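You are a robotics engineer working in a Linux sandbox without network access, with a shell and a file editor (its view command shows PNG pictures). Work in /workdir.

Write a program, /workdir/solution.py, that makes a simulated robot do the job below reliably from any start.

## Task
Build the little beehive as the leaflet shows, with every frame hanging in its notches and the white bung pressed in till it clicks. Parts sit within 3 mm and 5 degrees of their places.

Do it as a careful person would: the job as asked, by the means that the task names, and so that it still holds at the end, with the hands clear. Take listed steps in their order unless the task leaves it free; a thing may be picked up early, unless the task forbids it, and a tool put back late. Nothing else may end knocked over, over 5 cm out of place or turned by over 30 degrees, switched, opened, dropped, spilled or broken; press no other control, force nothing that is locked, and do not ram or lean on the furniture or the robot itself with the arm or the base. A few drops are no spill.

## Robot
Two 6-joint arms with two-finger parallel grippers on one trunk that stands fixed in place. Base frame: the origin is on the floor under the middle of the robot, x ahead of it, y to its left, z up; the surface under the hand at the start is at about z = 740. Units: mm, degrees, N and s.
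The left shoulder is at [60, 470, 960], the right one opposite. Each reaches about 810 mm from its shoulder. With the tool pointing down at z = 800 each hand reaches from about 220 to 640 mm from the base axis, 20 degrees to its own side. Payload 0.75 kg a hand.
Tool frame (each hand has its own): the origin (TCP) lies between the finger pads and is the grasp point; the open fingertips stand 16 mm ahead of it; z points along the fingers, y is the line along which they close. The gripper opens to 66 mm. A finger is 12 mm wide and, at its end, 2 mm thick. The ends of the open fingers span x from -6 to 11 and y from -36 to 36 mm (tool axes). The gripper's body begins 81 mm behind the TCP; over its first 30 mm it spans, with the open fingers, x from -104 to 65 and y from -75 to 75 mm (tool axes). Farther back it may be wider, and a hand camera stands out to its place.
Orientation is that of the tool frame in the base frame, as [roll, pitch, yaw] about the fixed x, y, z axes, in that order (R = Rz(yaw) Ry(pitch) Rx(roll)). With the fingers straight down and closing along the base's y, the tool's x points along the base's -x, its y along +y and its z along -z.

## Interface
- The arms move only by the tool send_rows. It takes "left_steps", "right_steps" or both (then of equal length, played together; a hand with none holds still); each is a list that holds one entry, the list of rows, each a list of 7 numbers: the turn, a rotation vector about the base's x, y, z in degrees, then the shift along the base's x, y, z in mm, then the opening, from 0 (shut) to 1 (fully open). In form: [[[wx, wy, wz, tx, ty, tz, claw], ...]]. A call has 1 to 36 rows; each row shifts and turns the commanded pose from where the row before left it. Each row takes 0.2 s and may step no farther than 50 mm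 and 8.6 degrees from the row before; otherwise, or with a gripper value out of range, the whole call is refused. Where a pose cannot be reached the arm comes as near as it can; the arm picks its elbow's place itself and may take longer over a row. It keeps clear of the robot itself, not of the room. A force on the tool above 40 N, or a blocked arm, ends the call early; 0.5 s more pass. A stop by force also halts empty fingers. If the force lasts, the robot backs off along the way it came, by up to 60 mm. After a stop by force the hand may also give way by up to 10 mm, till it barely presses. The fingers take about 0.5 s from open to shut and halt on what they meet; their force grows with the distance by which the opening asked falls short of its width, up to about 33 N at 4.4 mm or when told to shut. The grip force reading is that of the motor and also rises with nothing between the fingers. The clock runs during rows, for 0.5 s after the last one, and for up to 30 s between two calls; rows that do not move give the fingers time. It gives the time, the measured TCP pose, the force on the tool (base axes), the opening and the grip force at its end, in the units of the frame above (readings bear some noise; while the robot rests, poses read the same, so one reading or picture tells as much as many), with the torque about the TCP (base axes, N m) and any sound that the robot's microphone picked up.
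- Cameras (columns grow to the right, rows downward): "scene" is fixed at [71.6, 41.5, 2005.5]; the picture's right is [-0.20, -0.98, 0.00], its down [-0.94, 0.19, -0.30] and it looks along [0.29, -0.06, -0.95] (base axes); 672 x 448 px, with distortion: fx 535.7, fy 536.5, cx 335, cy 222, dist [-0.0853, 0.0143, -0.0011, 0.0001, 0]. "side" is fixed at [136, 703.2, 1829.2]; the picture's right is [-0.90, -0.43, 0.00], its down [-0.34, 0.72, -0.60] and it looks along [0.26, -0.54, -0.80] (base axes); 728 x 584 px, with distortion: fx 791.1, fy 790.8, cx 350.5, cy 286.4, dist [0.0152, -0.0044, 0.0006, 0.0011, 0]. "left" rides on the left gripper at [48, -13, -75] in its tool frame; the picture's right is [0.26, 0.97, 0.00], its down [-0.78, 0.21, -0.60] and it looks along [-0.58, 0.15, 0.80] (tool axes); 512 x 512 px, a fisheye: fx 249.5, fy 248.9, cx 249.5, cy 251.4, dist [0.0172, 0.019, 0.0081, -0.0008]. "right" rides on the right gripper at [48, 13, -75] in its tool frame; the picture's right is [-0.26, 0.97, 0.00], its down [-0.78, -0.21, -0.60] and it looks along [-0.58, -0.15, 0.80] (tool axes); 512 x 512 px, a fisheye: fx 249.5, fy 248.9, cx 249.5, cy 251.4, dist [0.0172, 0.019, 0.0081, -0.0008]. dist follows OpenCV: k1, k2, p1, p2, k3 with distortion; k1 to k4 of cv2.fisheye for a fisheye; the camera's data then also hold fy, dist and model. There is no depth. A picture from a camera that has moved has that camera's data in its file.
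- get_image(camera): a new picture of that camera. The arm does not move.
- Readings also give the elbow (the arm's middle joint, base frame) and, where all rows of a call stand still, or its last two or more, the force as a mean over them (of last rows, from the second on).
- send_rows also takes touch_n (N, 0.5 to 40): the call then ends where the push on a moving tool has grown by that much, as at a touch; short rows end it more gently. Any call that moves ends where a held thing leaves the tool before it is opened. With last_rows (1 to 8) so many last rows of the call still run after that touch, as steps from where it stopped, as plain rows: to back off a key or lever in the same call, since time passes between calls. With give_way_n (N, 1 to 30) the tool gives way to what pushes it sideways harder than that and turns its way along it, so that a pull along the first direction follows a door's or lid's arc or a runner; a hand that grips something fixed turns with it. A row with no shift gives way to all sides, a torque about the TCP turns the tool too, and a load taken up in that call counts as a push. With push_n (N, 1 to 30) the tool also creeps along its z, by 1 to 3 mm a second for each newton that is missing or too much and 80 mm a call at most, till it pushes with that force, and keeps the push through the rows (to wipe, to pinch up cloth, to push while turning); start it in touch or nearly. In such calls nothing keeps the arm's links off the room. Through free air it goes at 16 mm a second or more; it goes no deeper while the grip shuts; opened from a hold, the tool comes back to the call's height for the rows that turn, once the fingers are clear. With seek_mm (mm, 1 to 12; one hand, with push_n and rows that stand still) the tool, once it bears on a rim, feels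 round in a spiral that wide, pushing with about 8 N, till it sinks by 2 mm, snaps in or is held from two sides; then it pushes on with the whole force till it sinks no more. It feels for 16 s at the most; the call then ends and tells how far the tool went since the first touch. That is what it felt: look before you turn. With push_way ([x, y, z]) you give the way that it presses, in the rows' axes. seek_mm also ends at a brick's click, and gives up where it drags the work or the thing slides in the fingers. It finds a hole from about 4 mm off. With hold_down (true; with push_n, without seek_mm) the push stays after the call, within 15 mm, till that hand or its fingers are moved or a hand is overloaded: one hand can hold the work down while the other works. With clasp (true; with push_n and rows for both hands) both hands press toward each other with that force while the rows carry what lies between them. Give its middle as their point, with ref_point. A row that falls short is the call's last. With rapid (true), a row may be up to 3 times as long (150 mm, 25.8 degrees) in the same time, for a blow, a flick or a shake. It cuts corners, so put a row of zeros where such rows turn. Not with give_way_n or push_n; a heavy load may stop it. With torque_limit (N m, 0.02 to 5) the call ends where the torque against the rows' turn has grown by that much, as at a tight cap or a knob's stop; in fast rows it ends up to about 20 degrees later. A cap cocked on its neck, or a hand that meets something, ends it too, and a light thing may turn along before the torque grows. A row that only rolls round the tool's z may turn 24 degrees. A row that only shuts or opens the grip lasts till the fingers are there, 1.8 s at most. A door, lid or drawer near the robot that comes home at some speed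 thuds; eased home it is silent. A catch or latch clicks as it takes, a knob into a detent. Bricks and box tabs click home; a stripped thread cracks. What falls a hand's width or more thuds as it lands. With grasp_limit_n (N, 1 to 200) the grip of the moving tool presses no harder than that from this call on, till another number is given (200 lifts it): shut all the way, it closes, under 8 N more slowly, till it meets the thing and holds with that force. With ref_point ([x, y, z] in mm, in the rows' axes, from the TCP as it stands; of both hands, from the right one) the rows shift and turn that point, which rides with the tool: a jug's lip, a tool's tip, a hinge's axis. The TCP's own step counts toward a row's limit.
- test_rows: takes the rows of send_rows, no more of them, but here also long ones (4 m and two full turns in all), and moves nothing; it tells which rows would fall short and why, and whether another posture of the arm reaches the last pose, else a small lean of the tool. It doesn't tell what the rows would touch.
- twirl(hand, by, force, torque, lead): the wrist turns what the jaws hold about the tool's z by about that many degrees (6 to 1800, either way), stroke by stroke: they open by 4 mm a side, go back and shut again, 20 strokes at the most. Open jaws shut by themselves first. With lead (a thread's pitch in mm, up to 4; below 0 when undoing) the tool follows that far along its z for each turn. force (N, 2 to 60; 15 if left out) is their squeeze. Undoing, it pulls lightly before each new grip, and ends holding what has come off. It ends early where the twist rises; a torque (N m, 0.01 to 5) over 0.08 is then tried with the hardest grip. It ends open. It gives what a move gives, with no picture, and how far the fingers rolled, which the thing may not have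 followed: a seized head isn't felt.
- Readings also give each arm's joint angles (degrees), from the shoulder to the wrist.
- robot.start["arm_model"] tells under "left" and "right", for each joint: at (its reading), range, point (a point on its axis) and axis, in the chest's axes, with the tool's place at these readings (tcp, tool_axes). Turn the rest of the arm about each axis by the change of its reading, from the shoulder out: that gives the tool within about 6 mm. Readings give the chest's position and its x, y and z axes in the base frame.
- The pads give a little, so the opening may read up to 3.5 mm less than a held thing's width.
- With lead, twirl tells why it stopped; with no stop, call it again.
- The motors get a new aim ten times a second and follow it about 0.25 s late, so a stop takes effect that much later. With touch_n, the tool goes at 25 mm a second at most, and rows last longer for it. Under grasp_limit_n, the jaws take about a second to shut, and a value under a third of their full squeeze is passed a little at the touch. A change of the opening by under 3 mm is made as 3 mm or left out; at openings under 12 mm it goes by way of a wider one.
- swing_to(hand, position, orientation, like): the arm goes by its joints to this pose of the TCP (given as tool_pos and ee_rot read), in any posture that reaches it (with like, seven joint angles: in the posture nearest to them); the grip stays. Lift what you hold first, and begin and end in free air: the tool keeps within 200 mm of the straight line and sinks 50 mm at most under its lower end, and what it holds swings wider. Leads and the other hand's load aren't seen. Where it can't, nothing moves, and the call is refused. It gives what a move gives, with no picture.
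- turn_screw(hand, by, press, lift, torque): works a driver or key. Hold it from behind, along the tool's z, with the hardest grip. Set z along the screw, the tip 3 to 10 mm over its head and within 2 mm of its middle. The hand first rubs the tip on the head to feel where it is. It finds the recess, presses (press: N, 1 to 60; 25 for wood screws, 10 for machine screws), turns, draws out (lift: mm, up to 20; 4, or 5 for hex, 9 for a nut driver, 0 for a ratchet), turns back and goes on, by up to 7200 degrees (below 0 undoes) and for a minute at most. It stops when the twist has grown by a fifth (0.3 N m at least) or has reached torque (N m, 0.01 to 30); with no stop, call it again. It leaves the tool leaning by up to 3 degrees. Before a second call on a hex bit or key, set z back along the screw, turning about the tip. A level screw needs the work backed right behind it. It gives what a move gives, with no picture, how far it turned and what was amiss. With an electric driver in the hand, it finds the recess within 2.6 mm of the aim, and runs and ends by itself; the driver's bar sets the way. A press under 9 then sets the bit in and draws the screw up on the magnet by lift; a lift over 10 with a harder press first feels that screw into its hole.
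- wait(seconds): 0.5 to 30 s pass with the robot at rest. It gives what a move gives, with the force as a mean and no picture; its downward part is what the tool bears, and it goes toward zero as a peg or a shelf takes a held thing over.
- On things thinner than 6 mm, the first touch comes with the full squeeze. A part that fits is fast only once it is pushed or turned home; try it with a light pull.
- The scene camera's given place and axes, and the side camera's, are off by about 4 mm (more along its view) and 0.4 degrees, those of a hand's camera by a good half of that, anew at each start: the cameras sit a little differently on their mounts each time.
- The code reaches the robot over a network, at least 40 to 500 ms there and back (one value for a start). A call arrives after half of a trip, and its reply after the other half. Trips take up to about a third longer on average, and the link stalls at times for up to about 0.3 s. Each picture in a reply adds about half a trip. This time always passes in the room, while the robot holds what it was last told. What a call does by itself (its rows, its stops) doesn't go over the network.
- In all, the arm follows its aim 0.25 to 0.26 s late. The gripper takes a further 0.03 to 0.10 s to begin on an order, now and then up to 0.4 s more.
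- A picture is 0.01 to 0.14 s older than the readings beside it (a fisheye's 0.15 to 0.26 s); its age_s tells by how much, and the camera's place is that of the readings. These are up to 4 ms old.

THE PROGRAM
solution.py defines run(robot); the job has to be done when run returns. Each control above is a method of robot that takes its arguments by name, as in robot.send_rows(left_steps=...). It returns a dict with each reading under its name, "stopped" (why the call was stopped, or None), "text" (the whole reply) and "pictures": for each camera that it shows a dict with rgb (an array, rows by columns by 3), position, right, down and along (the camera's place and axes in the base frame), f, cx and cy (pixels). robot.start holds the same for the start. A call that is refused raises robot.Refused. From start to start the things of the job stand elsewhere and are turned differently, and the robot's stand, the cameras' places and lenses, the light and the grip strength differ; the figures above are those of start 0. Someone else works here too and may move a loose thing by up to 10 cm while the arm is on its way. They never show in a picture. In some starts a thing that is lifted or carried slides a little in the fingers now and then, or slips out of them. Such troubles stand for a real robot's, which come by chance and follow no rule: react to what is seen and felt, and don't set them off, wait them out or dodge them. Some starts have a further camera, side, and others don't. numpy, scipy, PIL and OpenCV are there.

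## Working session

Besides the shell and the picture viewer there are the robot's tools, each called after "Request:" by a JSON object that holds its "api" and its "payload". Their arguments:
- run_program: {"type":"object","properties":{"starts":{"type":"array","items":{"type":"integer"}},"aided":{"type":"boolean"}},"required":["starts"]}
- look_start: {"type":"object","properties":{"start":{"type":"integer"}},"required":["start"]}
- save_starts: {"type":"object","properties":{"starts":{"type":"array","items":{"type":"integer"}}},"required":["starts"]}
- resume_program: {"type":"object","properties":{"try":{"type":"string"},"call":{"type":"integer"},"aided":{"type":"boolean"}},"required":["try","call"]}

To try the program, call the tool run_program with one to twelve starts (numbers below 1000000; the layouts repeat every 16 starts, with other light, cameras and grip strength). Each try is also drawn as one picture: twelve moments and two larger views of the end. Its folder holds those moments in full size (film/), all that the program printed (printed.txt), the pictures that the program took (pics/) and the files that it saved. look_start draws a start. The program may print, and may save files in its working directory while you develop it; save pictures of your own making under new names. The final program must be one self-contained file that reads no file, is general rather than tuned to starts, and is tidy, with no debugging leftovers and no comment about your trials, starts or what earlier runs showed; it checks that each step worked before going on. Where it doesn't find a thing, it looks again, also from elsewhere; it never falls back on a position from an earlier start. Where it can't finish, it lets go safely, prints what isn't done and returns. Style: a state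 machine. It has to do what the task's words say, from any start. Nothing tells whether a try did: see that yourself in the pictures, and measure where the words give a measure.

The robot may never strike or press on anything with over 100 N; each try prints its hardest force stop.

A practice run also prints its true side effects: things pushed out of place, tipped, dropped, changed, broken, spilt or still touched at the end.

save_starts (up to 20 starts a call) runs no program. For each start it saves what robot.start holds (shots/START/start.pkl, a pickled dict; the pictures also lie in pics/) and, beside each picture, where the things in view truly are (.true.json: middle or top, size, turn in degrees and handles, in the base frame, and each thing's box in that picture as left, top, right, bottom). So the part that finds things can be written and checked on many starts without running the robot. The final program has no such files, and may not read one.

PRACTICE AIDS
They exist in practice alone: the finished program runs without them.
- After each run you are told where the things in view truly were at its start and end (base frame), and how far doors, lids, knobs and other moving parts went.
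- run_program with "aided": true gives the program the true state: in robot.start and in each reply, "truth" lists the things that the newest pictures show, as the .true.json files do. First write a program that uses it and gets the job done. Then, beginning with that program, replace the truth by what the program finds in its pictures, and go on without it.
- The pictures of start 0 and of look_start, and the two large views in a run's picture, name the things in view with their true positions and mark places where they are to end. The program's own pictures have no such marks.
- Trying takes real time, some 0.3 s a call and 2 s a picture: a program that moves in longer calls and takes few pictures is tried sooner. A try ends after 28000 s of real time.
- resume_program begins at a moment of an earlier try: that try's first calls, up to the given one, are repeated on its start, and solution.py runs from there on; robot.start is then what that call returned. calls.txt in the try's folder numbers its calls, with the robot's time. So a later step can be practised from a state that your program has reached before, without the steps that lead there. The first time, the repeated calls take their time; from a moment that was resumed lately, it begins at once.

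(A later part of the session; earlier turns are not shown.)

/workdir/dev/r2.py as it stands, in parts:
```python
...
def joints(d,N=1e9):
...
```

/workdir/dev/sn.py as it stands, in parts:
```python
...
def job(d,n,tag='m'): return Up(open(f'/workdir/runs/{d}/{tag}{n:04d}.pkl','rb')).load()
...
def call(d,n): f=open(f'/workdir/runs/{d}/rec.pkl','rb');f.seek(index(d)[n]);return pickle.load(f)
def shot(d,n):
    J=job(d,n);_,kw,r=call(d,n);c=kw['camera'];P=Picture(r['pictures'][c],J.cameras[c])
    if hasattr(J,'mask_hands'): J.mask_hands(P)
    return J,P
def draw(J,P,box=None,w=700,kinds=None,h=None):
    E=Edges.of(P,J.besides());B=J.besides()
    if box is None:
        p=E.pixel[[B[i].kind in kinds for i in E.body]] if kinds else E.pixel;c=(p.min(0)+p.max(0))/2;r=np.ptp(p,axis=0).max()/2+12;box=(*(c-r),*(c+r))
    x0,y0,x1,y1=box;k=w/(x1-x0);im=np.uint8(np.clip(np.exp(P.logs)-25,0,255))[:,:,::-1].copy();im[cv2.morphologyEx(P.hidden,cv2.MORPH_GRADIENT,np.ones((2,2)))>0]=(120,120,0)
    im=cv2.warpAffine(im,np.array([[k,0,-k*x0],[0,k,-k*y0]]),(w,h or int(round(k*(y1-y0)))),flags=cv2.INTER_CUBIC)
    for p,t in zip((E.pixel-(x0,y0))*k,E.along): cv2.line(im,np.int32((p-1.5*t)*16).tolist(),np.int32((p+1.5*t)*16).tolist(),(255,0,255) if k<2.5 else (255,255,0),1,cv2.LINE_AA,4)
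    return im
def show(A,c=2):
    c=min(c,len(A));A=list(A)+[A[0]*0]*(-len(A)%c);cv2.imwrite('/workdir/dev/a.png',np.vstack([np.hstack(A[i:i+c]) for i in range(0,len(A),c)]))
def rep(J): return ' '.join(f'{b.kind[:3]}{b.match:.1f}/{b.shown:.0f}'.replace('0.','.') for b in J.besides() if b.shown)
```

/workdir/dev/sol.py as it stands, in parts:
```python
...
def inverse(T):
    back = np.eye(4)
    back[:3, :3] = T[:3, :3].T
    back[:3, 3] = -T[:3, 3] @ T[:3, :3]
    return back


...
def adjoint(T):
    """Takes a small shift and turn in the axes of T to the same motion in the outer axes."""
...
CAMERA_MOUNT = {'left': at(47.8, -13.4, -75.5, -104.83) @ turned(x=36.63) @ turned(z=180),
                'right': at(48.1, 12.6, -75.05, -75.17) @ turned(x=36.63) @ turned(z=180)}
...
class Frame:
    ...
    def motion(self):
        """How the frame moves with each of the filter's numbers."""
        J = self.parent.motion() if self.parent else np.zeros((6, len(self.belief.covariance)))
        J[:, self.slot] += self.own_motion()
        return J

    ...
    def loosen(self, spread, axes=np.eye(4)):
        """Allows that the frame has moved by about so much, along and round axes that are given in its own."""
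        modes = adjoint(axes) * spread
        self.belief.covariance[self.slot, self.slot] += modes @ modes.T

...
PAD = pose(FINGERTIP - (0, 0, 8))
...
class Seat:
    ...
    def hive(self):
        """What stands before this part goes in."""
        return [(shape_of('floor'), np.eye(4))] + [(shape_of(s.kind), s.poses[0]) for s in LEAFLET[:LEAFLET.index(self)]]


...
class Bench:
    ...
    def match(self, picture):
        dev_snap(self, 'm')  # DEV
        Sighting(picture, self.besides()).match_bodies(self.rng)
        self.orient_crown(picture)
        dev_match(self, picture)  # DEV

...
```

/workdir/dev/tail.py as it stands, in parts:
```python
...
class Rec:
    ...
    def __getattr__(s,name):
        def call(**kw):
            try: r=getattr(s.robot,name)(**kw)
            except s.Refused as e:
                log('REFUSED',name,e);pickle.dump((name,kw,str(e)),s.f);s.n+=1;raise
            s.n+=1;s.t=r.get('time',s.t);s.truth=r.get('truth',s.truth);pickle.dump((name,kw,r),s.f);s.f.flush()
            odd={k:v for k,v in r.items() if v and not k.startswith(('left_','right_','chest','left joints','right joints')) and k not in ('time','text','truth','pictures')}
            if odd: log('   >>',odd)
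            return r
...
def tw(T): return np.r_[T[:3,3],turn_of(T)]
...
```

```bash
cd /workdir/dev && export OMP_NUM_THREADS=1 OPENBLAS_NUM_THREADS=1 && ./lk 013_start48 745 765 | cut -c1-110; cat > sh.py <<'E'
"""sh.py run:n[:kind[:post]] ... [w=] [c=] : overlays after matching"""
from sn import *
o=dict(a.split('=') for a in sys.argv[1:] if '=' in a);w=int(o.get('w',500));A=[]
for a in sys.argv[1:]:
    if '=' in a: continue
    d,n,*k=a.split(':');d=d.replace('/','_start');J,P=shot(d,int(n))
    if 'pre' not in k: J.match(P)
    k=[b.kind for b in J.bodies if k and k[0] and b.kind.startswith(k[0])]
    A.append(draw(J,P,kinds=k,w=w,h=w) if k else draw(J,P,(0,0,P.size[0],P.size[0]),w=w,h=w));print(a,rep(J))
show(A,int(o.get('c',3)))
E
python3 sh.py 013/48:750 013/48:751 013/48:941:bu 013/48:944:bu 013/48:946 013/48:949:bu
```

```text
745 look left sid.6 sid.8 end1.0 ent.6 fra.8 fra.8 fra.7 fra.5 exc.8 fee.3 flo.7 gat.6
745 == insert frame
748 look right sid.7 sid.9 end1.0 ent.5 fra.8 fra.6 fra.6 fra.6 exc.8 fee.2 flo.7
749 look left sid.6 sid.7 end1.0 ent.6 fra.8 fra.8 fra.7 fra.5 exc.8 fee.3 flo.7 gat.6
749 z98 [-.3 -.5 1.9 -.2 .0 .1] hand [-.9 .2 -.3] Fz -.3 T-B [.1 .5 -.4] tilt 0
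752 look right sid.8 sid.9 end.9 ent.5 fra.8 fra.6 fra.6 fra.6 exc.8 fee.3 flo.7
753 look left sid.7 sid.8 end1.0 ent.6 fra.8 fra.8 fra.7 fra.5 exc.8 fee.3 flo.6 gat.6
753 z98 [-.3 1.0 6.8 .5 .0 .0] hand [-.8 .2 -.5] Fz 1.5 T-B [.7 .4 -.3] tilt 0
755 look right sid.7 sid.9 end1.0 ent.5 fra.8 fra.6 fra.6 fra.6 exc.8 fee.2 flo.7
756 look left sid.6 sid.8 end1.0 ent.6 fra.8 fra.7 fra.7 fra.5 exc.8 fee.3 flo.7 gat.6
756 z98 [-.5 -.2 -2.0 -1.0 .0 .1] hand [-.8 .5 -.1] Fz -3.2 T-B [.0 1.3 .5] tilt 1
759 look right sid.8 sid.9 end1.0 ent.5 fra.8 fra.7 fra.5 fra.4 exc.8 fee.2 flo.7
759 look right sid.8 sid.9 end1.0 ent.5 fra.8 fra.7 fra.5 fra.4 exc.8 fee.2 flo.7
759 look right sid.8 sid.9 end1.0 ent.5 fra.8 fra.7 fra.5 fra.2 exc.8 fee.2 flo.7
759 look right sid.8 sid.9 end1.0 ent.5 fra.8 fra.7 fra.5 fra.3 exc.8 fee.2 flo.7
759 look right sid.8 sid.9 end1.0 ent.5 fra.8 fra.7 fra.5 fra.2 exc.8 fee.2 flo.7
759 look right sid.8 sid.9 end1.0 ent.5 fra.8 fra.7 fra.4 fra.2 exc.8 fee.2 flo.7
760 look left sid.6 sid.8 end.9 ent.6 fra.9 fra.8 fra.7 fra.3 exc.8 fee.2 flo.5 gat.6
760 look left sid.6 sid.8 end.9 ent.6 fra.9 fra.8 fra.7 fra.3 exc.8 fee.2 flo.5 gat.6
760 look left sid.6 sid.8 end.9 ent.6 fra.9 fra.8 fra.7 fra.2 exc.8 fee.2 flo.5 gat.6
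760 look left sid.6 sid.8 end.9 ent.6 fra.9 fra.8 fra.7 fra.2 exc.8 fee.2 flo.5 gat.7
760 look left sid.6 sid.8 end.9 ent.6 fra.9 fra.8 fra.6 fra.1 exc.8 fee.2 flo.5 gat.6
760 look left sid.6 sid.9 end.9 ent.6 fra.9 fra.9 fra.8 fra.2 exc.8 fee.2 flo.5 gat.7
763 look right sid.7 sid.9 end1.0 ent.6 fra.8 fra.6 fra.6 fra.6 exc.8 fee.2 flo.7
764 look left sid.6 sid.8 end1.0 ent.6 fra.9 fra.8 fra.7 fra.5 exc.8 fee.3 flo.6 gat.6
764 z98 [.0 -.6 -.4 .2 -.1 .3] hand [-.8 .4 -.2] Fz -3.8 T-B [.4 .7 -.1] tilt 0Traceback (most recent call last):
  File "/workdir/dev/sh.py", line 6, in <module>
    d,n,*k=a.split(':');d=d.replace('/','_start');J,P=shot(d,int(n))
                                                      ~~~~^^^^^^^^^^
  File "/workdir/dev/sn.py", line 17, in shot
    J=job(d,n);_,kw,r=call(d,n);c=kw['camera'];P=Picture(r['pictures'][c],J.cameras[c])
  File "/workdir/dev/sn.py", line 7, in job
    def job(d,n,tag='m'): return Up(open(f'/workdir/runs/{d}/{tag}{n:04d}.pkl','rb')).load()
                                    ~~~~^^^^^^^^^^^^^^^^^^^^^^^^^^^^^^^^^^^^^^^^^^^^
FileNotFoundError: [Errno 2] No such file or directory: '/workdir/runs/013_start48/m0750.pkl'
```

View /workdir/dev/a.png

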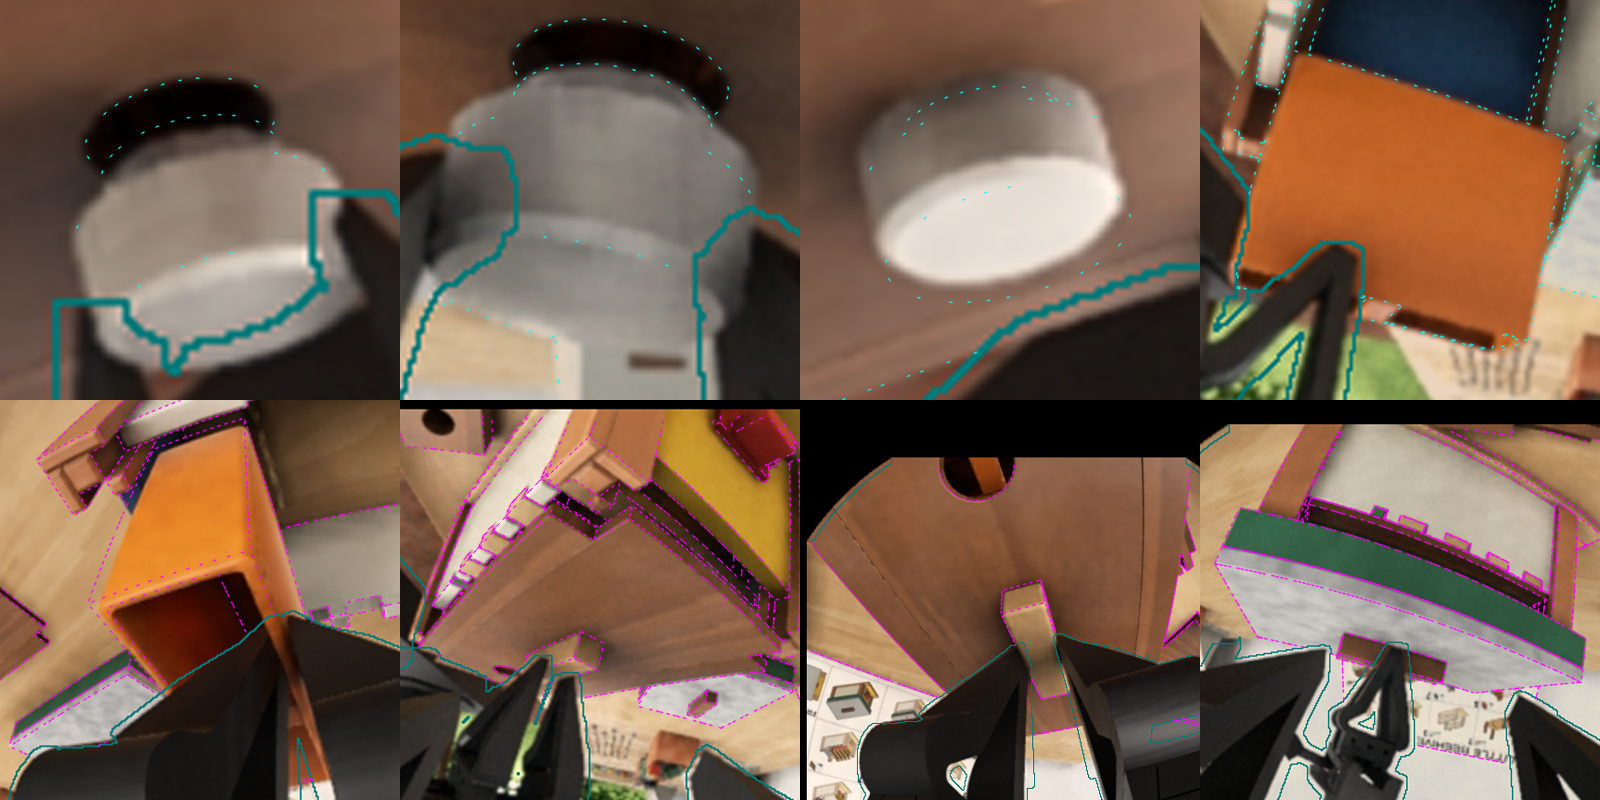

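```bash
cd /workdir/dev && export OMP_NUM_THREADS=1 OPENBLAS_NUM_THREADS=1 && sed -i "s#^o=dict#os.path.exists('a.png') and os.remove('a.png')\no=dict#; s#print(a,rep(J))#print(a,re.sub(r'(lea|cra|blo)[.0-9/]+ ?','',rep(J)))#; s#^from sn import \*#from sn import *\nimport re#" sh.py; python3 sh.py 013/48:759:fl 013/48:760 013/48:941:bu 013/48:944:bu 013/48:946 013/48:949:bu
```

```text
013/48:759:fl rac.8/78 sid.8/40 sid.9/114 end1.0/19 ent.5/35 fra.8/67 fra.7/71 fra.5/88 fra.4/90 exc.8/38 fee.2/31 flo.7/397
013/48:760 roo.6/40 sid.6/143 sid.8/33 end.9/28 ent.6/69 fra.9/104 fra.8/109 fra.7/68 fra.3/99 exc.8/83 cro.8/21 fee.2/41 flo.5/296 gat.6/11
013/48:941:bu rac.7/37 sid.7/74 fra.6/20 fra.6/14 exc.7/10 cro.6/77 flo.6/142 bun.5/33
013/48:944:bu rac.8/37 sid.6/87 fra.7/20 fra.0/11 fra.0/8 exc.8/10 cro.4/84 flo.5/148 bun.5/29
013/48:946 rac.8/29 sid.3/101 fra.6/16 exc.8/10 cro1.0/50 flo.5/214 
013/48:949:bu rac.8/95 sid.6/54 fra.8/18 fra.6/12 exc.7/11 cro.9/199 flo.8/143 bun.6/23
```

View /workdir/dev/a.png

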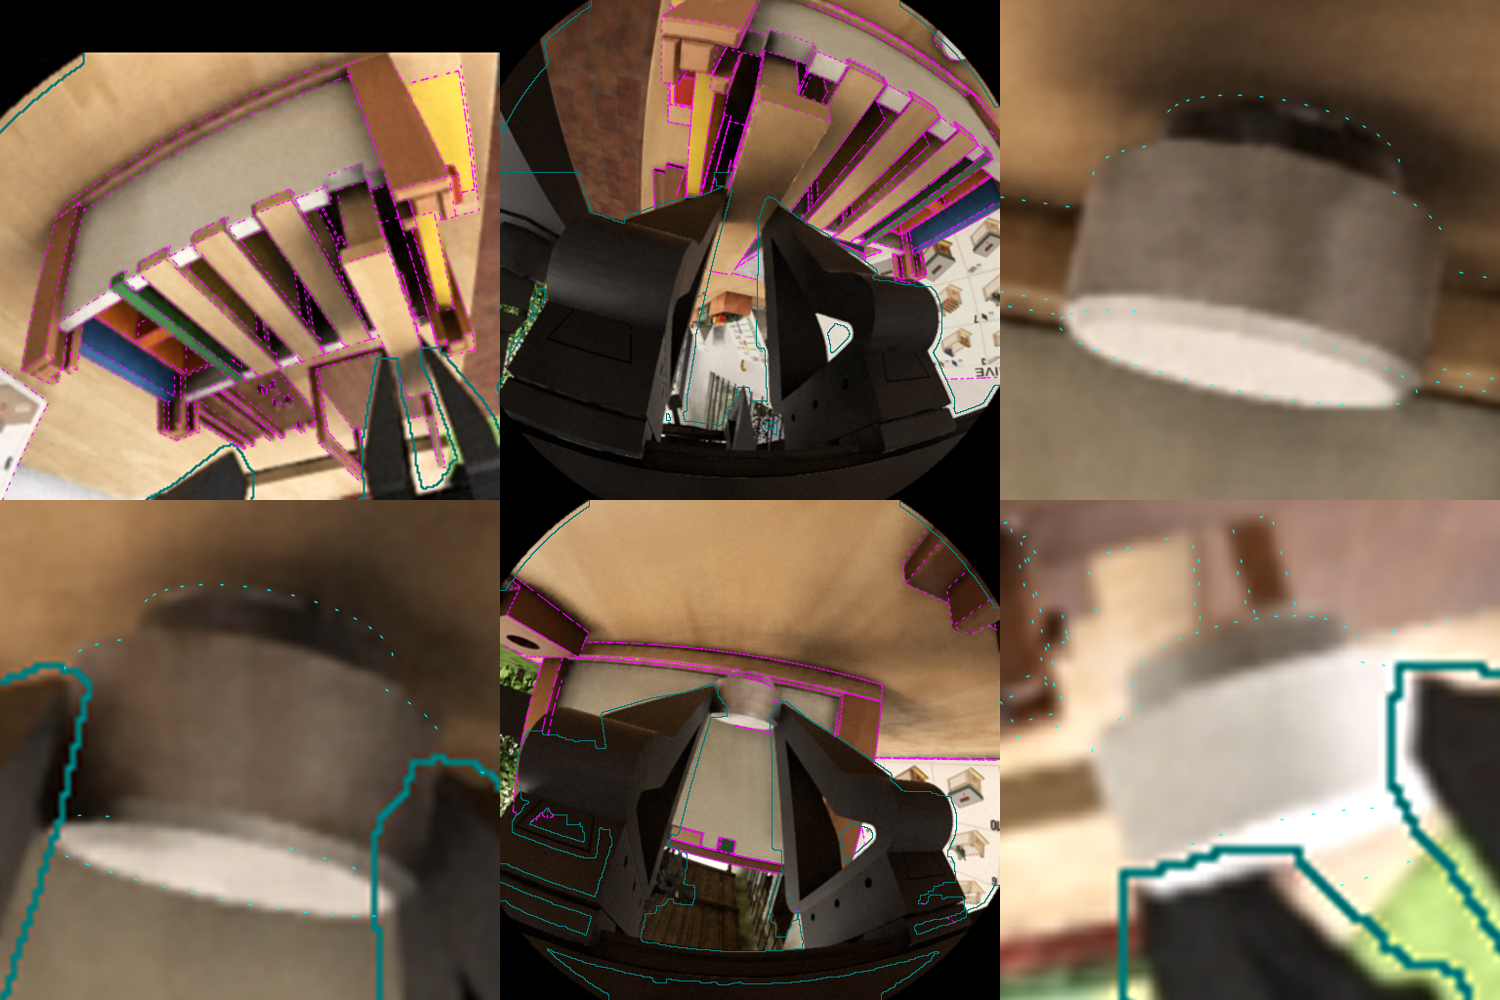

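```bash
cd /workdir/dev && ./lg 013_start49 167 290 | cut -c1-110;  ./lg 013_start62 391 475 | cut -c1-110
```

```text
167 CHECK side wall [.3 .6 .3 .0 .1 -.4] T-B [-.0 -.3 -.3] tilt 0
167 == choose side wall
168 plan 7 [517.9 25.0 -109.0] ent->(518,45,-101)
168 == take end wall left grip [1.9 -.0 97.6] tilt 60 lean 0 slide 30.0 cost 1.7
188 == carry end wall
193 == insert end wall
199 z140 [.9 -1.1 -4.7 -.8 -.4 -.2] hand [5.7 8.3 .3] Fz -1.4 T-B [.2 -3.6 10.0] tilt 5
205 z140 [-1.0 -.5 2.5 -.3 -.5 .0] hand [5.2 8.0 .2] Fz -2.1 T-B [.5 -3.7 8.6] tilt 5
209 z140 [.5 .3 -.1 -.3 -.4 -.2] hand [5.4 8.0 .3] Fz .4 T-B [1.0 -3.0 8.4] tilt 5
212 z127 [1.4 -.6 -3.9 -.1 -.1 .1] hand [6.0 8.2 .3] Fz 1.0 T-B [.6 -3.3 9.7] tilt 5
215 z125 [1.0 .4 -1.1 -.1 -.8 .1] hand [6.8 8.5 .7] Fz -2.7 T-B [-.1 -2.3 10.9] tilt 5
218 z125 [.8 .2 -.5 -.3 -.7 .2] hand [7.0 8.6 .8] Fz -1.5 T-B [-.0 -2.4 11.2] tilt 5
221 z112 [2.0 .1 4.6 .1 -.9 -.2] hand [8.3 9.1 2.0] Fz -.2 T-B [1.0 -1.8 12.6] tilt 3
224 z112 [-3.5 -1.5 -6.6 .5 .9 -.2] hand [9.8 10.4 1.7] Fz .4 T-B [.7 -2.9 14.5] tilt 4
227 z112 [-.6 -1.7 -10.2 .4 .6 -.3] hand [10.6 10.7 1.7] Fz -.9 T-B [1.4 -.2 15.3] tilt 5
230 z88 [1.2 -1.3 -5.8 -.1 -.1 -.3] hand [11.0 9.9 2.5] Fz 1.2 T-B [1.5 -.5 15.8] tilt 1
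233 z45 [-.6 -.6 -3.3 .0 .2 -.3] hand [11.1 9.5 2.8] Fz 3.7 T-B [1.4 -.7 15.3] tilt 0
237 >> {'stopped': 'stopped in row 19 (left hand): the arm was blocked; the commanded pose is now the measured
237 TROUBLE the left arm stopped: stopped in row 19 (left hand): the arm was blocked; the commanded pose is no
237 == recover end wall
238 >> {'stops so far': 1}
239 >> {'stops so far': 1}
240 >> {'stops so far': 1}
241 >> {'stops so far': 1}
242 >> {'stops so far': 1}
242 == carry end wall
244 >> {'stops so far': 1}
245 >> {'stops so far': 1}
247 == insert end wall
248 >> {'stops so far': 1}
249 >> {'stops so far': 1}
250 >> {'stops so far': 1}
251 >> {'stops so far': 1}
253 z140 [3.8 -.8 -4.7 -.2 -.9 .1] hand [2.2 14.8 2.9] Fz -5.0 T-B [1.0 -11.5 8.2] tilt 5
254 >> {'stops so far': 1}
255 >> {'stops so far': 1}
256 >> {'stops so far': 1}
257 >> {'stops so far': 1}
259 z140 [-.6 .7 .3 .2 .4 -.0] hand [2.1 14.7 2.6] Fz -2.5 T-B [1.0 -11.8 7.9] tilt 6
260 >> {'stops so far': 1}
261 >> {'stops so far': 1}
263 z127 [-.2 -.8 -2.3 -.0 -.0 .2] hand [3.7 15.5 2.7] Fz -1.0 T-B [1.4 -11.9 10.0] tilt 6
264 >> {'stops so far': 1}
265 >> {'stops so far': 1}
266 >> {'stops so far': 1}
267 >> {'stops so far': 1}
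269 z125 [.5 .1 -1.1 -.7 -.0 .1] hand [4.2 15.5 2.8] Fz -.5 T-B [.9 -11.3 9.9] tilt 6
270 >> {'stops so far': 1}
272 z112 [1.7 1.7 5.2 .5 -.9 -.2] hand [4.9 15.5 3.8] Fz 1.6 T-B [.6 -10.2 10.9] tilt 3
273 >> {'stops so far': 1}
275 z112 [-1.6 1.6 4.7 .2 -.3 .0] hand [5.8 16.0 6.1] Fz 5.8 T-B [1.1 -11.7 12.3] tilt 3
276 >> {'stops so far': 1}
278 z112 [1.8 .5 2.9 -.2 -1.8 -.3] hand [6.6 15.4 9.9] Fz 7.9 T-B [1.2 -11.0 12.2] tilt 1
279 >> {'stops so far': 1}
280 >> {'stops so far': 1}
281 >> {'stops so far': 1}
282 >> {'stops so far': 1}
284 z140 [2.1 -1.8 -1.1 -.5 -.7 .2] hand [3.4 14.2 10.2] Fz -4.0 T-B [1.3 -11.9 8.5] tilt 5
285 >> {'stops so far': 1}
286 >> {'stops so far': 1}
287 >> {'stops so far': 1}
288 >> {'stops so far': 1}
290 z140 [.3 -1.4 .4 -.2 .1 .3] hand [3.2 14.3 10.2] Fz -3.9 T-B [1.8 -11.5 7.9] tilt 6
391 plan 3 [511.7 46.3 -102.9]
391 == take gate left grip [-.0 -11.2 56.5] tilt 20 lean 0 slide .0 cost .0
404 == carry gate
410 == insert gate
413 z112 [-.0 -.1 -.2 .0 .1 .2] hand [.7 -.8 -3.0] Fz -.7 T-B [.7 -.0 -.7] tilt 1
419 z62 [.6 .5 -.8 .3 -.0 -.2] hand [.8 -.6 -3.1] Fz -.9 T-B [1.6 .5 -.6] tilt 2
422 z42 [-.7 .2 .7 -.1 .1 -.2] hand [.8 -.6 -3.0] Fz 1.2 T-B [1.2 .2 -.2] tilt 2
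425 z38 [.9 -.8 -1.7 -.0 .2 -.2] hand [.8 -.7 -2.9] Fz -.1 T-B [2.0 .1 -.7] tilt 2
431 z112 [1.0 .2 .3 -.1 .3 -.1] hand [.6 -.5 -2.9] Fz -.5 T-B [1.4 .4 -.3] tilt 1
435 z62 [1.0 .3 1.4 -.0 -.2 -.1] hand [.7 -.4 -3.0] Fz -2.1 T-B [.8 .5 -.8] tilt 2
438 z42 [.6 -.2 -1.2 -.2 -.2 -.1] hand [.7 -.5 -2.9] Fz -1.3 T-B [1.7 .3 -.3] tilt 2
441 z38 [-.8 -.4 1.3 -.1 .3 -.1] hand [.7 -.6 -2.8] Fz 1.6 T-B [1.3 .3 -.7] tilt 2
447 z112 [-.3 .1 1.4 -.1 .4 -.1] hand [.4 -.2 -2.8] Fz 1.1 T-B [.3 -.2 -.4] tilt 1
450 z62 [-.2 .3 -.9 .2 .2 -.1] hand [.6 -.1 -2.9] Fz 2.3 T-B [1.4 .7 -.5] tilt 2
460 z112 [-.0 -.1 -.2 -.1 .4 -.0] hand [.4 -.1 -2.8] Fz -1.9 T-B [.5 .1 .2] tilt 1
464 z62 [-.3 -.1 -.1 -.1 -.1 -.1] hand [.5 -.0 -2.9] Fz .4 T-B [.7 .2 -.3] tilt 2
470 z42 [-1.7 .1 .2 -.1 .2 .4] hand [.5 -.1 -2.7] Fz .9 T-B [.9 .1 .3] tilt 2
473 TROUBLE the gate does not go in
473 == recover gate
```

```bash
cd /workdir/dev && export OMP_NUM_THREADS=1 OPENBLAS_NUM_THREADS=1 && sed -i "s/k not in ('time','text','truth','pictures')/k not in ('time','text','truth','pictures','stops so far')/" tail.py; sed -i "s/or 'look' not in l)/or 'look' not in l) and \"{'stops so\" not in l/" lg;  ./lk 013_start49 180 200 'fra|exc|fee|gat|bun' | cut -c1-90; python3 sh.py 013/49:184 013/49:189 013/49:192:end 013/49:193 013/62:427:fl 013/62:428:ent 2>&1 | sed -E 's/(fra|exc|roo|cro)[.0-9/]+ ?//g'
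```

```text
184 look left end.5 ent.3 
184 look left end.5 ent.3 
188 == carry end wall
189 look left end.5 ent.4 
189 look left end.6 ent.4 
192 look right sid.2 sid.1 end.5 flo.2 
192 look right sid.2 sid.1 end.5 flo.2 
192 look right sid.1 sid.1 end.5 flo.2 
192 look right sid.1 sid.1 end.2 ent.0 flo.1 
192 look right sid.1 sid.1 end.5 flo.2 
192 look right sid.1 sid.2 end.5 flo.1 
192 look right sid.2 sid.1 end.5 flo.2 
193 look left sid.8 end.9 flo.9
193 == insert end wall
198 look right sid.1 sid.2 end.5 flo.2 
198 look right sid.2 sid.2 end.5 flo.2 
198 look right sid.1 sid.1 end.5 flo.1 
198 look right sid.1 sid.1 end.5 flo.2 
198 look right sid.1 sid.2 end.5 flo.2 
198 look right sid.1 sid.2 end.5 flo.2 
198 look right sid.2 sid.2 end.6 flo.2 
199 look left sid.8 end.8 flo.9
199 z140 [.9 -1.1 -4.7 -.8 -.4 -.2] hand [5.7 8.3 .3] Fz -1.4 T-B [.2 -3.6 10.0] tilt 5
013/49:184 rac.9/181 end.5/73 ent.3/41 
013/49:189 rac.9/165 end.5/71 ent.4/53 
013/49:192:end rac.2/36 sid.2/50 sid.1/35 end.5/118 fee.1/88 flo.2/432 bun.0/9
013/49:193 sid.8/60 end.9/76 flo.9/78
013/62:427:fl rac.6/96 sid.3/20 sid.7/132 end.8/16 ent.6/9 flo.7/393 
013/62:428:ent rac.9/55 sid.8/12 end.8/36 ent.5/130 flo.8/523 gat.4/46
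```

View /workdir/dev/a.png

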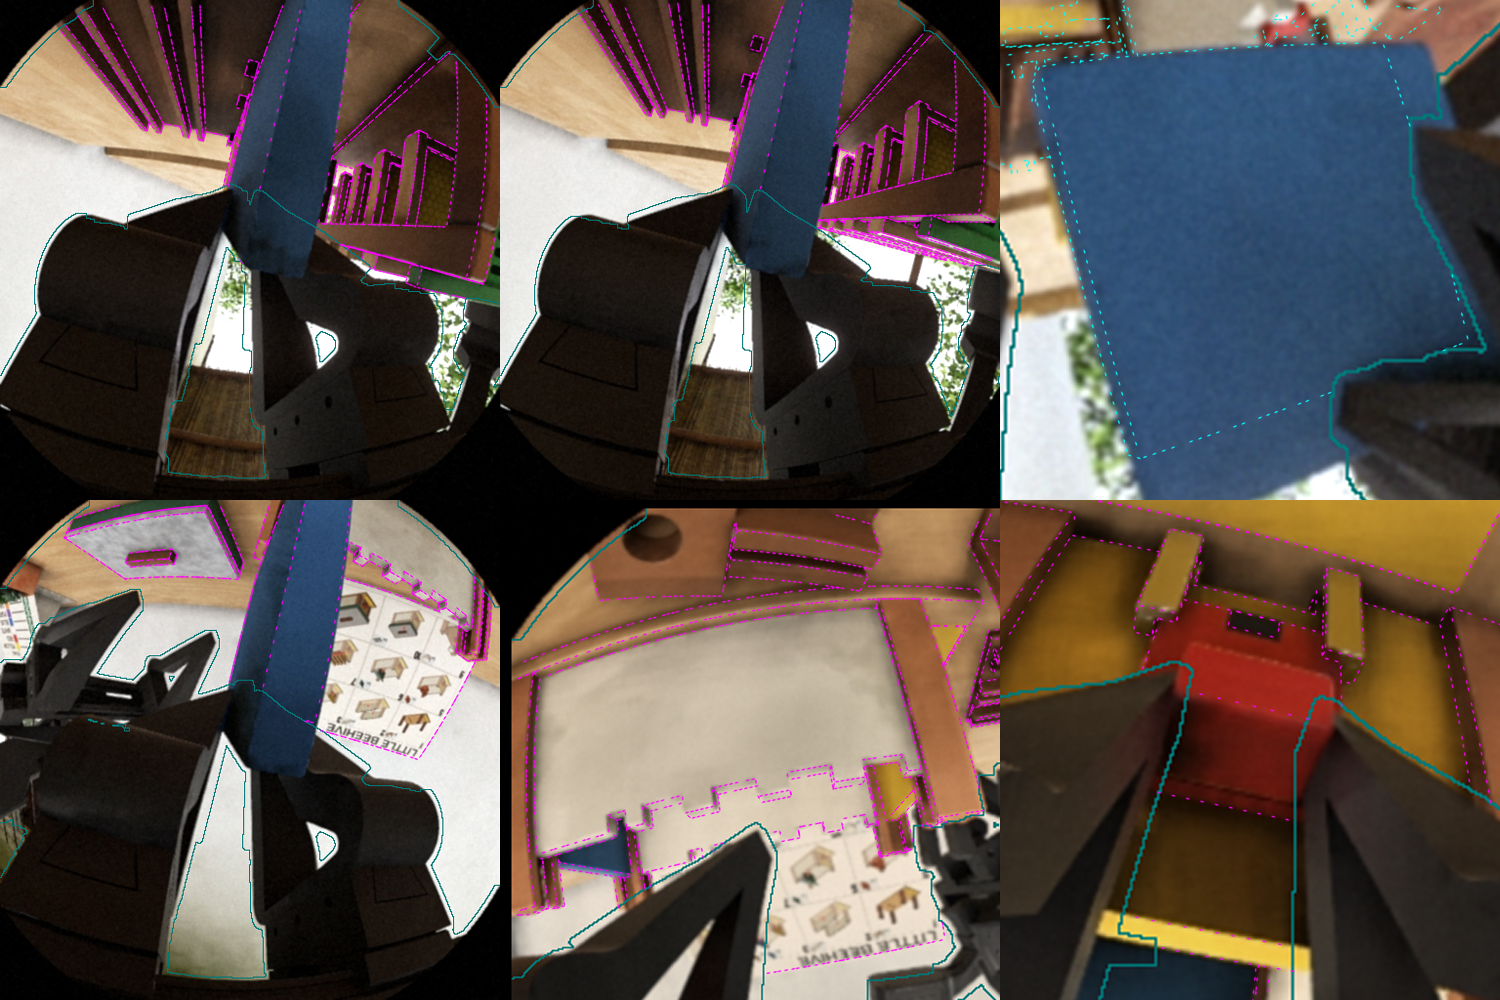

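```bash
cd /workdir/dev && export OMP_NUM_THREADS=1 OPENBLAS_NUM_THREADS=1 && cat > t.py <<'E'
from sn import *
d='013_start49'
for n in (184,189,192,193,198):
    J=job(d,n);p=J.part;a=J.arms[1]
    M=adjoint(inverse(a.camera.pose))@(a.camera.motion()-J.hive.motion());sd=np.sqrt(np.diag(M@J.belief.covariance@M.T))
    print(n,S.tw(inverse(PAD)@p.local@J.way.grip.tool@PAD)[[0,2,4]],np.sqrt(np.diag(J.belief.covariance)[p.slot]),a.joints.error,sd)
E
python3 t.py; ./lk 013_start49 168 184 'fra|exc|fee|gat|bun'; python3 sh.py 013/49:192::pre 013/49:198::pre 013/49:181 2>&1 | sed -E 's/(fra|exc|roo|cro)[.0-9/]+ ?//g'
```

```text
184 [-0.6 -0.2  0.1] [5.3 0.9 1.6 0.5 3.2 0.5] [ 0.2 -0.2  0.3 -1.9 -3.8 -1.2] [1.6 1.4 2.1 0.2 0.2 0.2]
189 [-1.2  0.5 -0.3] [5.6 0.5 2.3 0.3 3.4 0.3] [ 0.2 -0.2  0.3 -1.9 -3.8 -1.2] [1.6 1.4 2.1 0.2 0.2 0.2]
192 [-1.4  0.6 -0.5] [8.1 0.4 3.3 0.3 5.0 0.3] [ 0.2 -0.2  0.2 -1.9 -3.8 -1.2] [3.8 1.0 1.5 0.2 0.7 0.2]
193 [ 4.3 10.0  0.8] [1.1 0.4 1.0 0.3 0.4 0.3] [ 0.2 -0.1  0.2 -1.9 -3.8 -1.3] [3.8 1.0 1.4 0.2 0.7 0.2]
198 [5.1 8.2 0.5] [1.6 0.4 0.9 0.2 0.9 0.2] [ 0.2 -0.0  0.1 -1.9 -3.8 -1.3] [1.6 0.6 1.0 0.2 0.3 0.2]
168 look scene sid.9 sid.9 end.7 ent.8 flo.8 
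168 plan 7 [517.9 25.0 -109.0] ent->(518,45,-101)
168 == take end wall left grip [1.9 -.0 97.6] tilt 60 lean 0 slide 30.0 cost 1.7
170 look left end.6 ent.4 
177 look left end.4 ent.2 
184 look left end.5 ent.3 
184 look left end.5 ent.3 
013/49:192::pre rac.9/165 end.5/71 ent.4/53 
013/49:198::pre sid.8/60 end.9/76 flo.9/78
Traceback (most recent call last):
  File "/workdir/dev/sh.py", line 8, in <module>
    d,n,*k=a.split(':');d=d.replace('/','_start');J,P=shot(d,int(n))
                                                      ~~~~^^^^^^^^^^
  File "/workdir/dev/sn.py", line 17, in shot
    J=job(d,n);_,kw,r=call(d,n);c=kw['camera'];P=Picture(r['pictures'][c],J.cameras[c])
  File "/workdir/dev/sn.py", line 7, in job
    def job(d,n,tag='m'): return Up(open(f'/workdir/runs/{d}/{tag}{n:04d}.pkl','rb')).load()
                                    ~~~~^^^^^^^^^^^^^^^^^^^^^^^^^^^^^^^^^^^^^^^^^^^^
FileNotFoundError: [Errno 2] No such file or directory: '/workdir/runs/013_start49/m0181.pkl'
```

View /workdir/dev/a.png

```text
The path /workdir/dev/a.png does not exist. Please provide a valid path.
```

```bash
cd /workdir/dev && export OMP_NUM_THREADS=1 OPENBLAS_NUM_THREADS=1 && cat > t.py <<'E'
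from sn import *
import glob
d='013_start49';A=[]
J,P=shot(d,192);A.append(draw(J,P,(0,0,512,400),w=750));a=J.arms[1];print(a.joints.reading,a.joints.error,np.sqrt(np.diag(J.belief.covariance)[a.joints.slot]))
T=a.tool.pose
a.joints.loosen((.3,.3,.3,1.5,1.5,1.5)) if 0 else J.belief.covariance.__setitem__((a.joints.slot,a.joints.slot),J.belief.covariance[a.joints.slot,a.joints.slot]+np.diag([.3,.3,.3,1.5,1.5,1.5])**2)
J.match(P);print(rep(J),a.joints.error,S.tw(inverse(T)@a.tool.pose));A.append(draw(J,P,(0,0,512,400),w=750));show(A)
last=0
for f in sorted(glob.glob(f'/workdir/runs/{d}/m0[012]*.pkl')):
    n=int(f[-8:-4]);J=job(d,n);a=J.arms[1]
    if call(d,n)[1]['camera']=='right' and abs(a.joints.reading-last).max()>10: print(n,a.joints.reading,a.joints.error);last=a.joints.reading
E
python3 t.py
```

```text
[  14.9   35.3   72.5   57.5   81.6 -102.6] [ 0.2 -0.2  0.2 -1.9 -3.8 -1.2] [0.1 0.3 0.2 0.1 0.1 0.3]
lea.8/47 rac.2/49 sid.6/48 sid.2/37 end.5/126 ent.1/19 fee.1/96 flo.3/440 gat.0/9 bun.0/10 [ 0.4 -0.3  0.1 -1.2 -1.7 -2.2] [-6.6  6.3  0.3 -1.9 -1.2 -1.2]
6 [ 76.4  44.2  76.3 -44.3  71.4 115.1] [0.0 0.0 0.0 0.0 0.0 0.0]
8 [ 50.5  37.4  76.5 -42.6  39.1  66.5] [ 0.1 -0.2 -0.1  0.2  0.2  0.4]
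10 [ 79.7  26.4  98.8 -41.8  74.9 124.6] [-0.2 -0.6  0.4 -0.7 -2.4 -1.4]
13 [  -4.2   22.5  123.2   73.3   43.2 -125.7] [-0.4 -0.3  0.0 -1.7 -3.1 -1.4]
61 [ 32.7  45.9  53.7  36.7  37.4 -43.3] [-0.0 -0.2  0.2 -1.9 -3.7 -1.2]
192 [  14.9   35.3   72.5   57.5   81.6 -102.6] [ 0.2 -0.2  0.2 -1.9 -3.8 -1.2]
246 [  16.2   22.1   95.3   63.8   63.9 -102.9] [ 0.2  0.0 -0.0 -1.9 -3.8 -1.3]
```

View /workdir/dev/a.png

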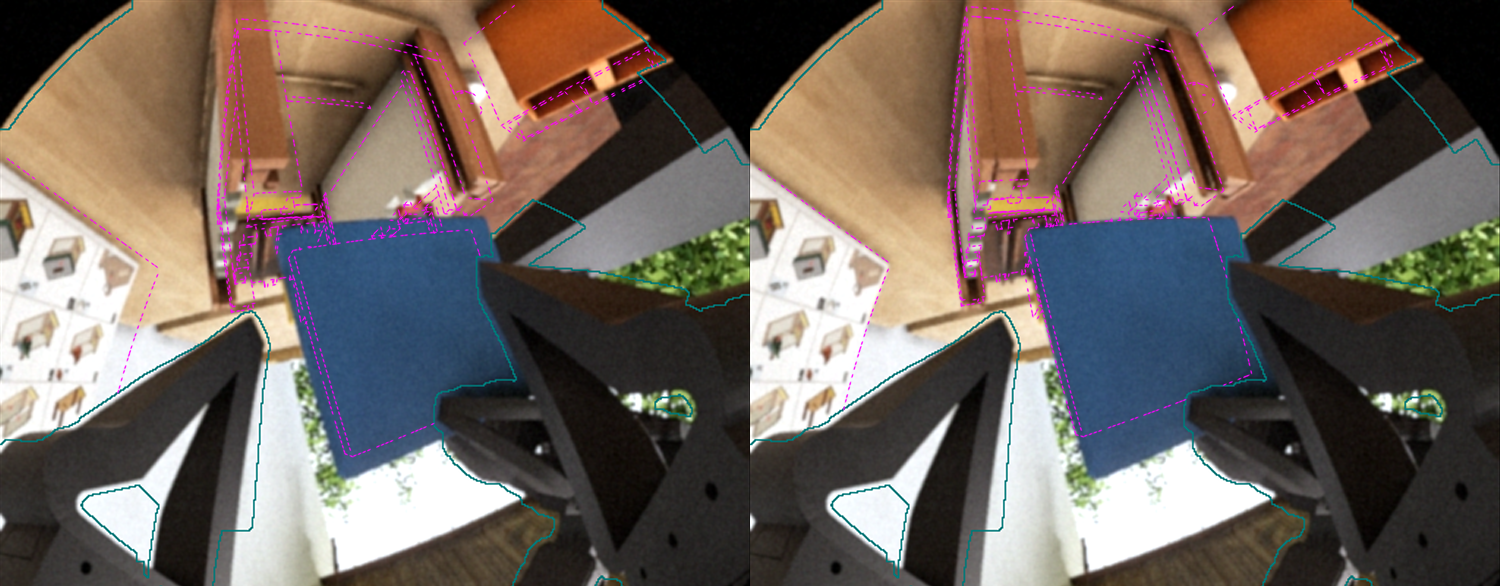

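```bash
cd /workdir/dev && export OMP_NUM_THREADS=1 OPENBLAS_NUM_THREADS=1 && ./lg 013_start49 0 14 a | cut -c1-130; ./lg 013_start49 60 62 a | cut -c1-130;./lg 013_start49 145 150 a | cut -c1-130; cat > t.py <<'E'
from sn import *
d='013_start49'
for n in (3,6,8,10,13,14,61,192):
    J=job(d,n);a=J.arms[1]
    print(n,a.camera.checked,S.tw(inverse(CAMERA_MOUNT['right'])@a.camera.local),S.tw(a.shoulder.local),S.tw(a.tool.local))
for n in (191,192,198): 
    r=call(d,n)[2];print(r.get('right_tool_pos'),r.get('right_joint angles'),[(p['position'],p.get('age_s'),p['f']) for p in r.get('pictures',{}).values()])
E
python3 t.py
```

```text
0 == survey None
3 look scene lea1.0 roo.9 rac.9 sid.9 sid.9 end.9 ent.7 cra.8 fra.8 fra.8 fra.7 fra.5 exc.8 cro.8 fee.6 flo.8 blo.9 gat.6 bun.9
4 look side lea.6 rac.8 sid.9 end.9 ent.7 cra.8 fra.8 fra.9 fra.9 fra.9 exc.9 cro.8 fee.7 flo.7 blo.9 gat.7 bun.9
6 look right lea.0 roo.1 rac.1 end.1 fee.1 flo.2 blo.2 gat.1 bun.1
6 BADFIND bung [2.46, 2.45, 2.42] [-29.5 2.3 .0 .0 .0 .0]
6 look right lea.1 roo.1 rac.1 end.1 fee.1 flo.1 blo.1 gat.0 bun.8
8 look right lea.1 roo.1 rac.1 sid.2 flo.1
8 BADFIND floor [.43, .43, .42, .44, .5] [42.1 39.8 -.0 .0 .0 -11.2]
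8 look right lea.5 roo.1 rac.2 sid.1 sid.4 end.1 flo.7
10 look right lea.3 roo.6 rac.5 cro.5 fee.1 flo.7 blo.2 bun.6
10 look right lea.2 roo.6 rac.4 cro.7 fee.7 flo.7 blo.2 bun.7
13 look right lea.1 roo.6 rac.3 sid.4 sid.3 cro.2 fee.4 flo.7
13 look right lea.1 roo.7 rac.2 sid.3 sid.2 cro.9 fee.3 flo.7
13 == choose None
14 look scene lea1.0 roo.9 rac.9 sid.9 sid.9 end.9 ent.7 cra.8 fra.8 fra.8 fra.7 fra.5 exc.8 cro.1 fee.1 flo.3 blo.9 gat.6 bun.1
14 BADFIND crown board [1.01, .97, .91, .9, .94] [-70.9 17.9 .0 .0 .0 88.5]
14 look scene lea1.0 roo.9 rac.9 sid.9 sid.9 end.9 ent.7 cra.8 fra.8 fra.8 fra.7 fra.5 exc.8 cro.1 fee.6 flo.8 blo.9 gat.6 bun.9
14 plan 12 [566.1 -29.9 -82.5] sid->(596,20,-53) sid->(526,50,-105)
14 == slide_hive side wall
61 look right lea.2 rac.2 sid.1 end.0 ent.1 cra.3 fra.6 fra.5 fra.6 fra.2 exc.0 flo.2
61 look right lea.2 rac.2 sid.1 end.0 ent.1 cra.3 fra.6 fra.5 fra.6 fra.2 exc.0 flo.2
61 look right lea.2 rac.2 sid.1 end.0 ent.1 cra.3 fra.6 fra.5 fra.6 fra.2 exc.0 flo.2
61 look right lea.2 rac.3 sid.0 sid.3 end.0 ent.1 cra.4 fra.6 fra.5 fra.6 fra.2 exc.0 flo.2
61 look right lea.1 rac.2 sid.1 end.0 ent.1 cra.4 fra.6 fra.6 fra.6 fra.2 exc.0 flo.2
61 look right lea.2 rac.3 sid.0 sid.3 end.0 ent.1 cra.4 fra.6 fra.5 fra.6 fra.2 exc.0 flo.1
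61 look right lea.2 rac.3 sid.0 end.0 ent.1 cra.3 fra.6 fra.5 fra.6 fra.1 exc.0 flo.2
61 look right lea.2 rac.2 sid.1 end.0 ent.1 cra.3 fra.6 fra.5 fra.6 fra.2 exc.0 flo.2
61 look right lea.1 rac.2 sid.1 end.0 ent.1 cra.3 fra.6 fra.5 fra.6 fra.2 exc.0 flo.2
61 look right lea.2 rac.2 sid.1 sid.2 end.0 ent.1 cra.3 fra.6 fra.5 fra.6 fra.2 exc.0 flo.2
61 look right lea.2 rac.2 sid.1 end.0 ent.1 cra.3 fra.6 fra.5 fra.6 fra.2 exc.0 flo.2
62 look left lea.8 roo.6 sid1.0 cro.9 flo.8
62 == insert side wall
145 look left lea1.0 roo.8 sid.9 sid.8 fee.3 flo.9 bun1.0
145 == insert side wall
148 look left lea1.0 roo.8 sid.9 sid.9 fee.4 flo.9 bun1.0
148 z140 [-.2 .3 -.6 .2 .1 .1] hand [1.9 2.9 -.0] Fz 1.7 T-B [-1.3 .4 -.3] tilt 4
3 True [-0.3  1.2  0.2 -0.0 -0.0 -0.1] [  60.0 -470.0  960.0    0.0    0.0    0.0] [0.0 0.0 0.0 0.0 0.0 0.0]
6 True [-0.3  1.2  0.2 -0.0 -0.0 -0.1] [  60.0 -470.0  960.0    0.0    0.0    0.0] [0.0 0.0 0.0 0.0 0.0 0.0]
8 True [-0.3  1.2  0.2 -0.0 -0.0 -0.1] [  59.4 -470.0  960.1    0.0   -0.0    0.0] [-0.0 -0.0 -0.0 -0.0  0.0  0.0]
10 True [-0.5  1.0  0.2 -0.2  0.1 -0.1] [  54.3 -473.7  959.8   -0.0   -0.2   -0.0] [ 0.0 -0.0  0.0 -0.0 -0.0 -0.0]
13 True [-0.8  1.6 -0.0  0.2  0.2 -0.0] [  52.6 -476.4  960.4    0.1    0.2   -0.0] [-0.0 -0.0 -0.0  0.0  0.0  0.0]
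14 True [-0.3  1.5 -0.4  0.1 -0.0 -0.2] [  53.5 -479.7  962.0    0.0    0.3   -0.0] [ 0.1 -0.0  0.0  0.0  0.0 -0.0]
61 True [-0.3  1.6 -0.5  0.1 -0.0 -0.2] [  55.2 -481.4  962.1    0.0    0.3    0.0] [ 0.0 -0.0  0.0  0.0  0.0  0.0]
192 True [-0.4  1.5 -0.1  0.1 -0.0 -0.2] [  57.1 -482.3  962.3    0.1    0.2   -0.0] [-0.0 -0.0  0.0  0.0  0.0  0.0]
[503.5, -179.8, 967.8] [14.9, 35.4, 0.0, 72.4, 57.4, 81.5, -102.7] []
None None [(array([ 514.3, -269.3,  969.9]), 0.245, 249.5)]
None None [(array([ 514.4, -269.3,  969.9]), 0.224, 249.5)]
```

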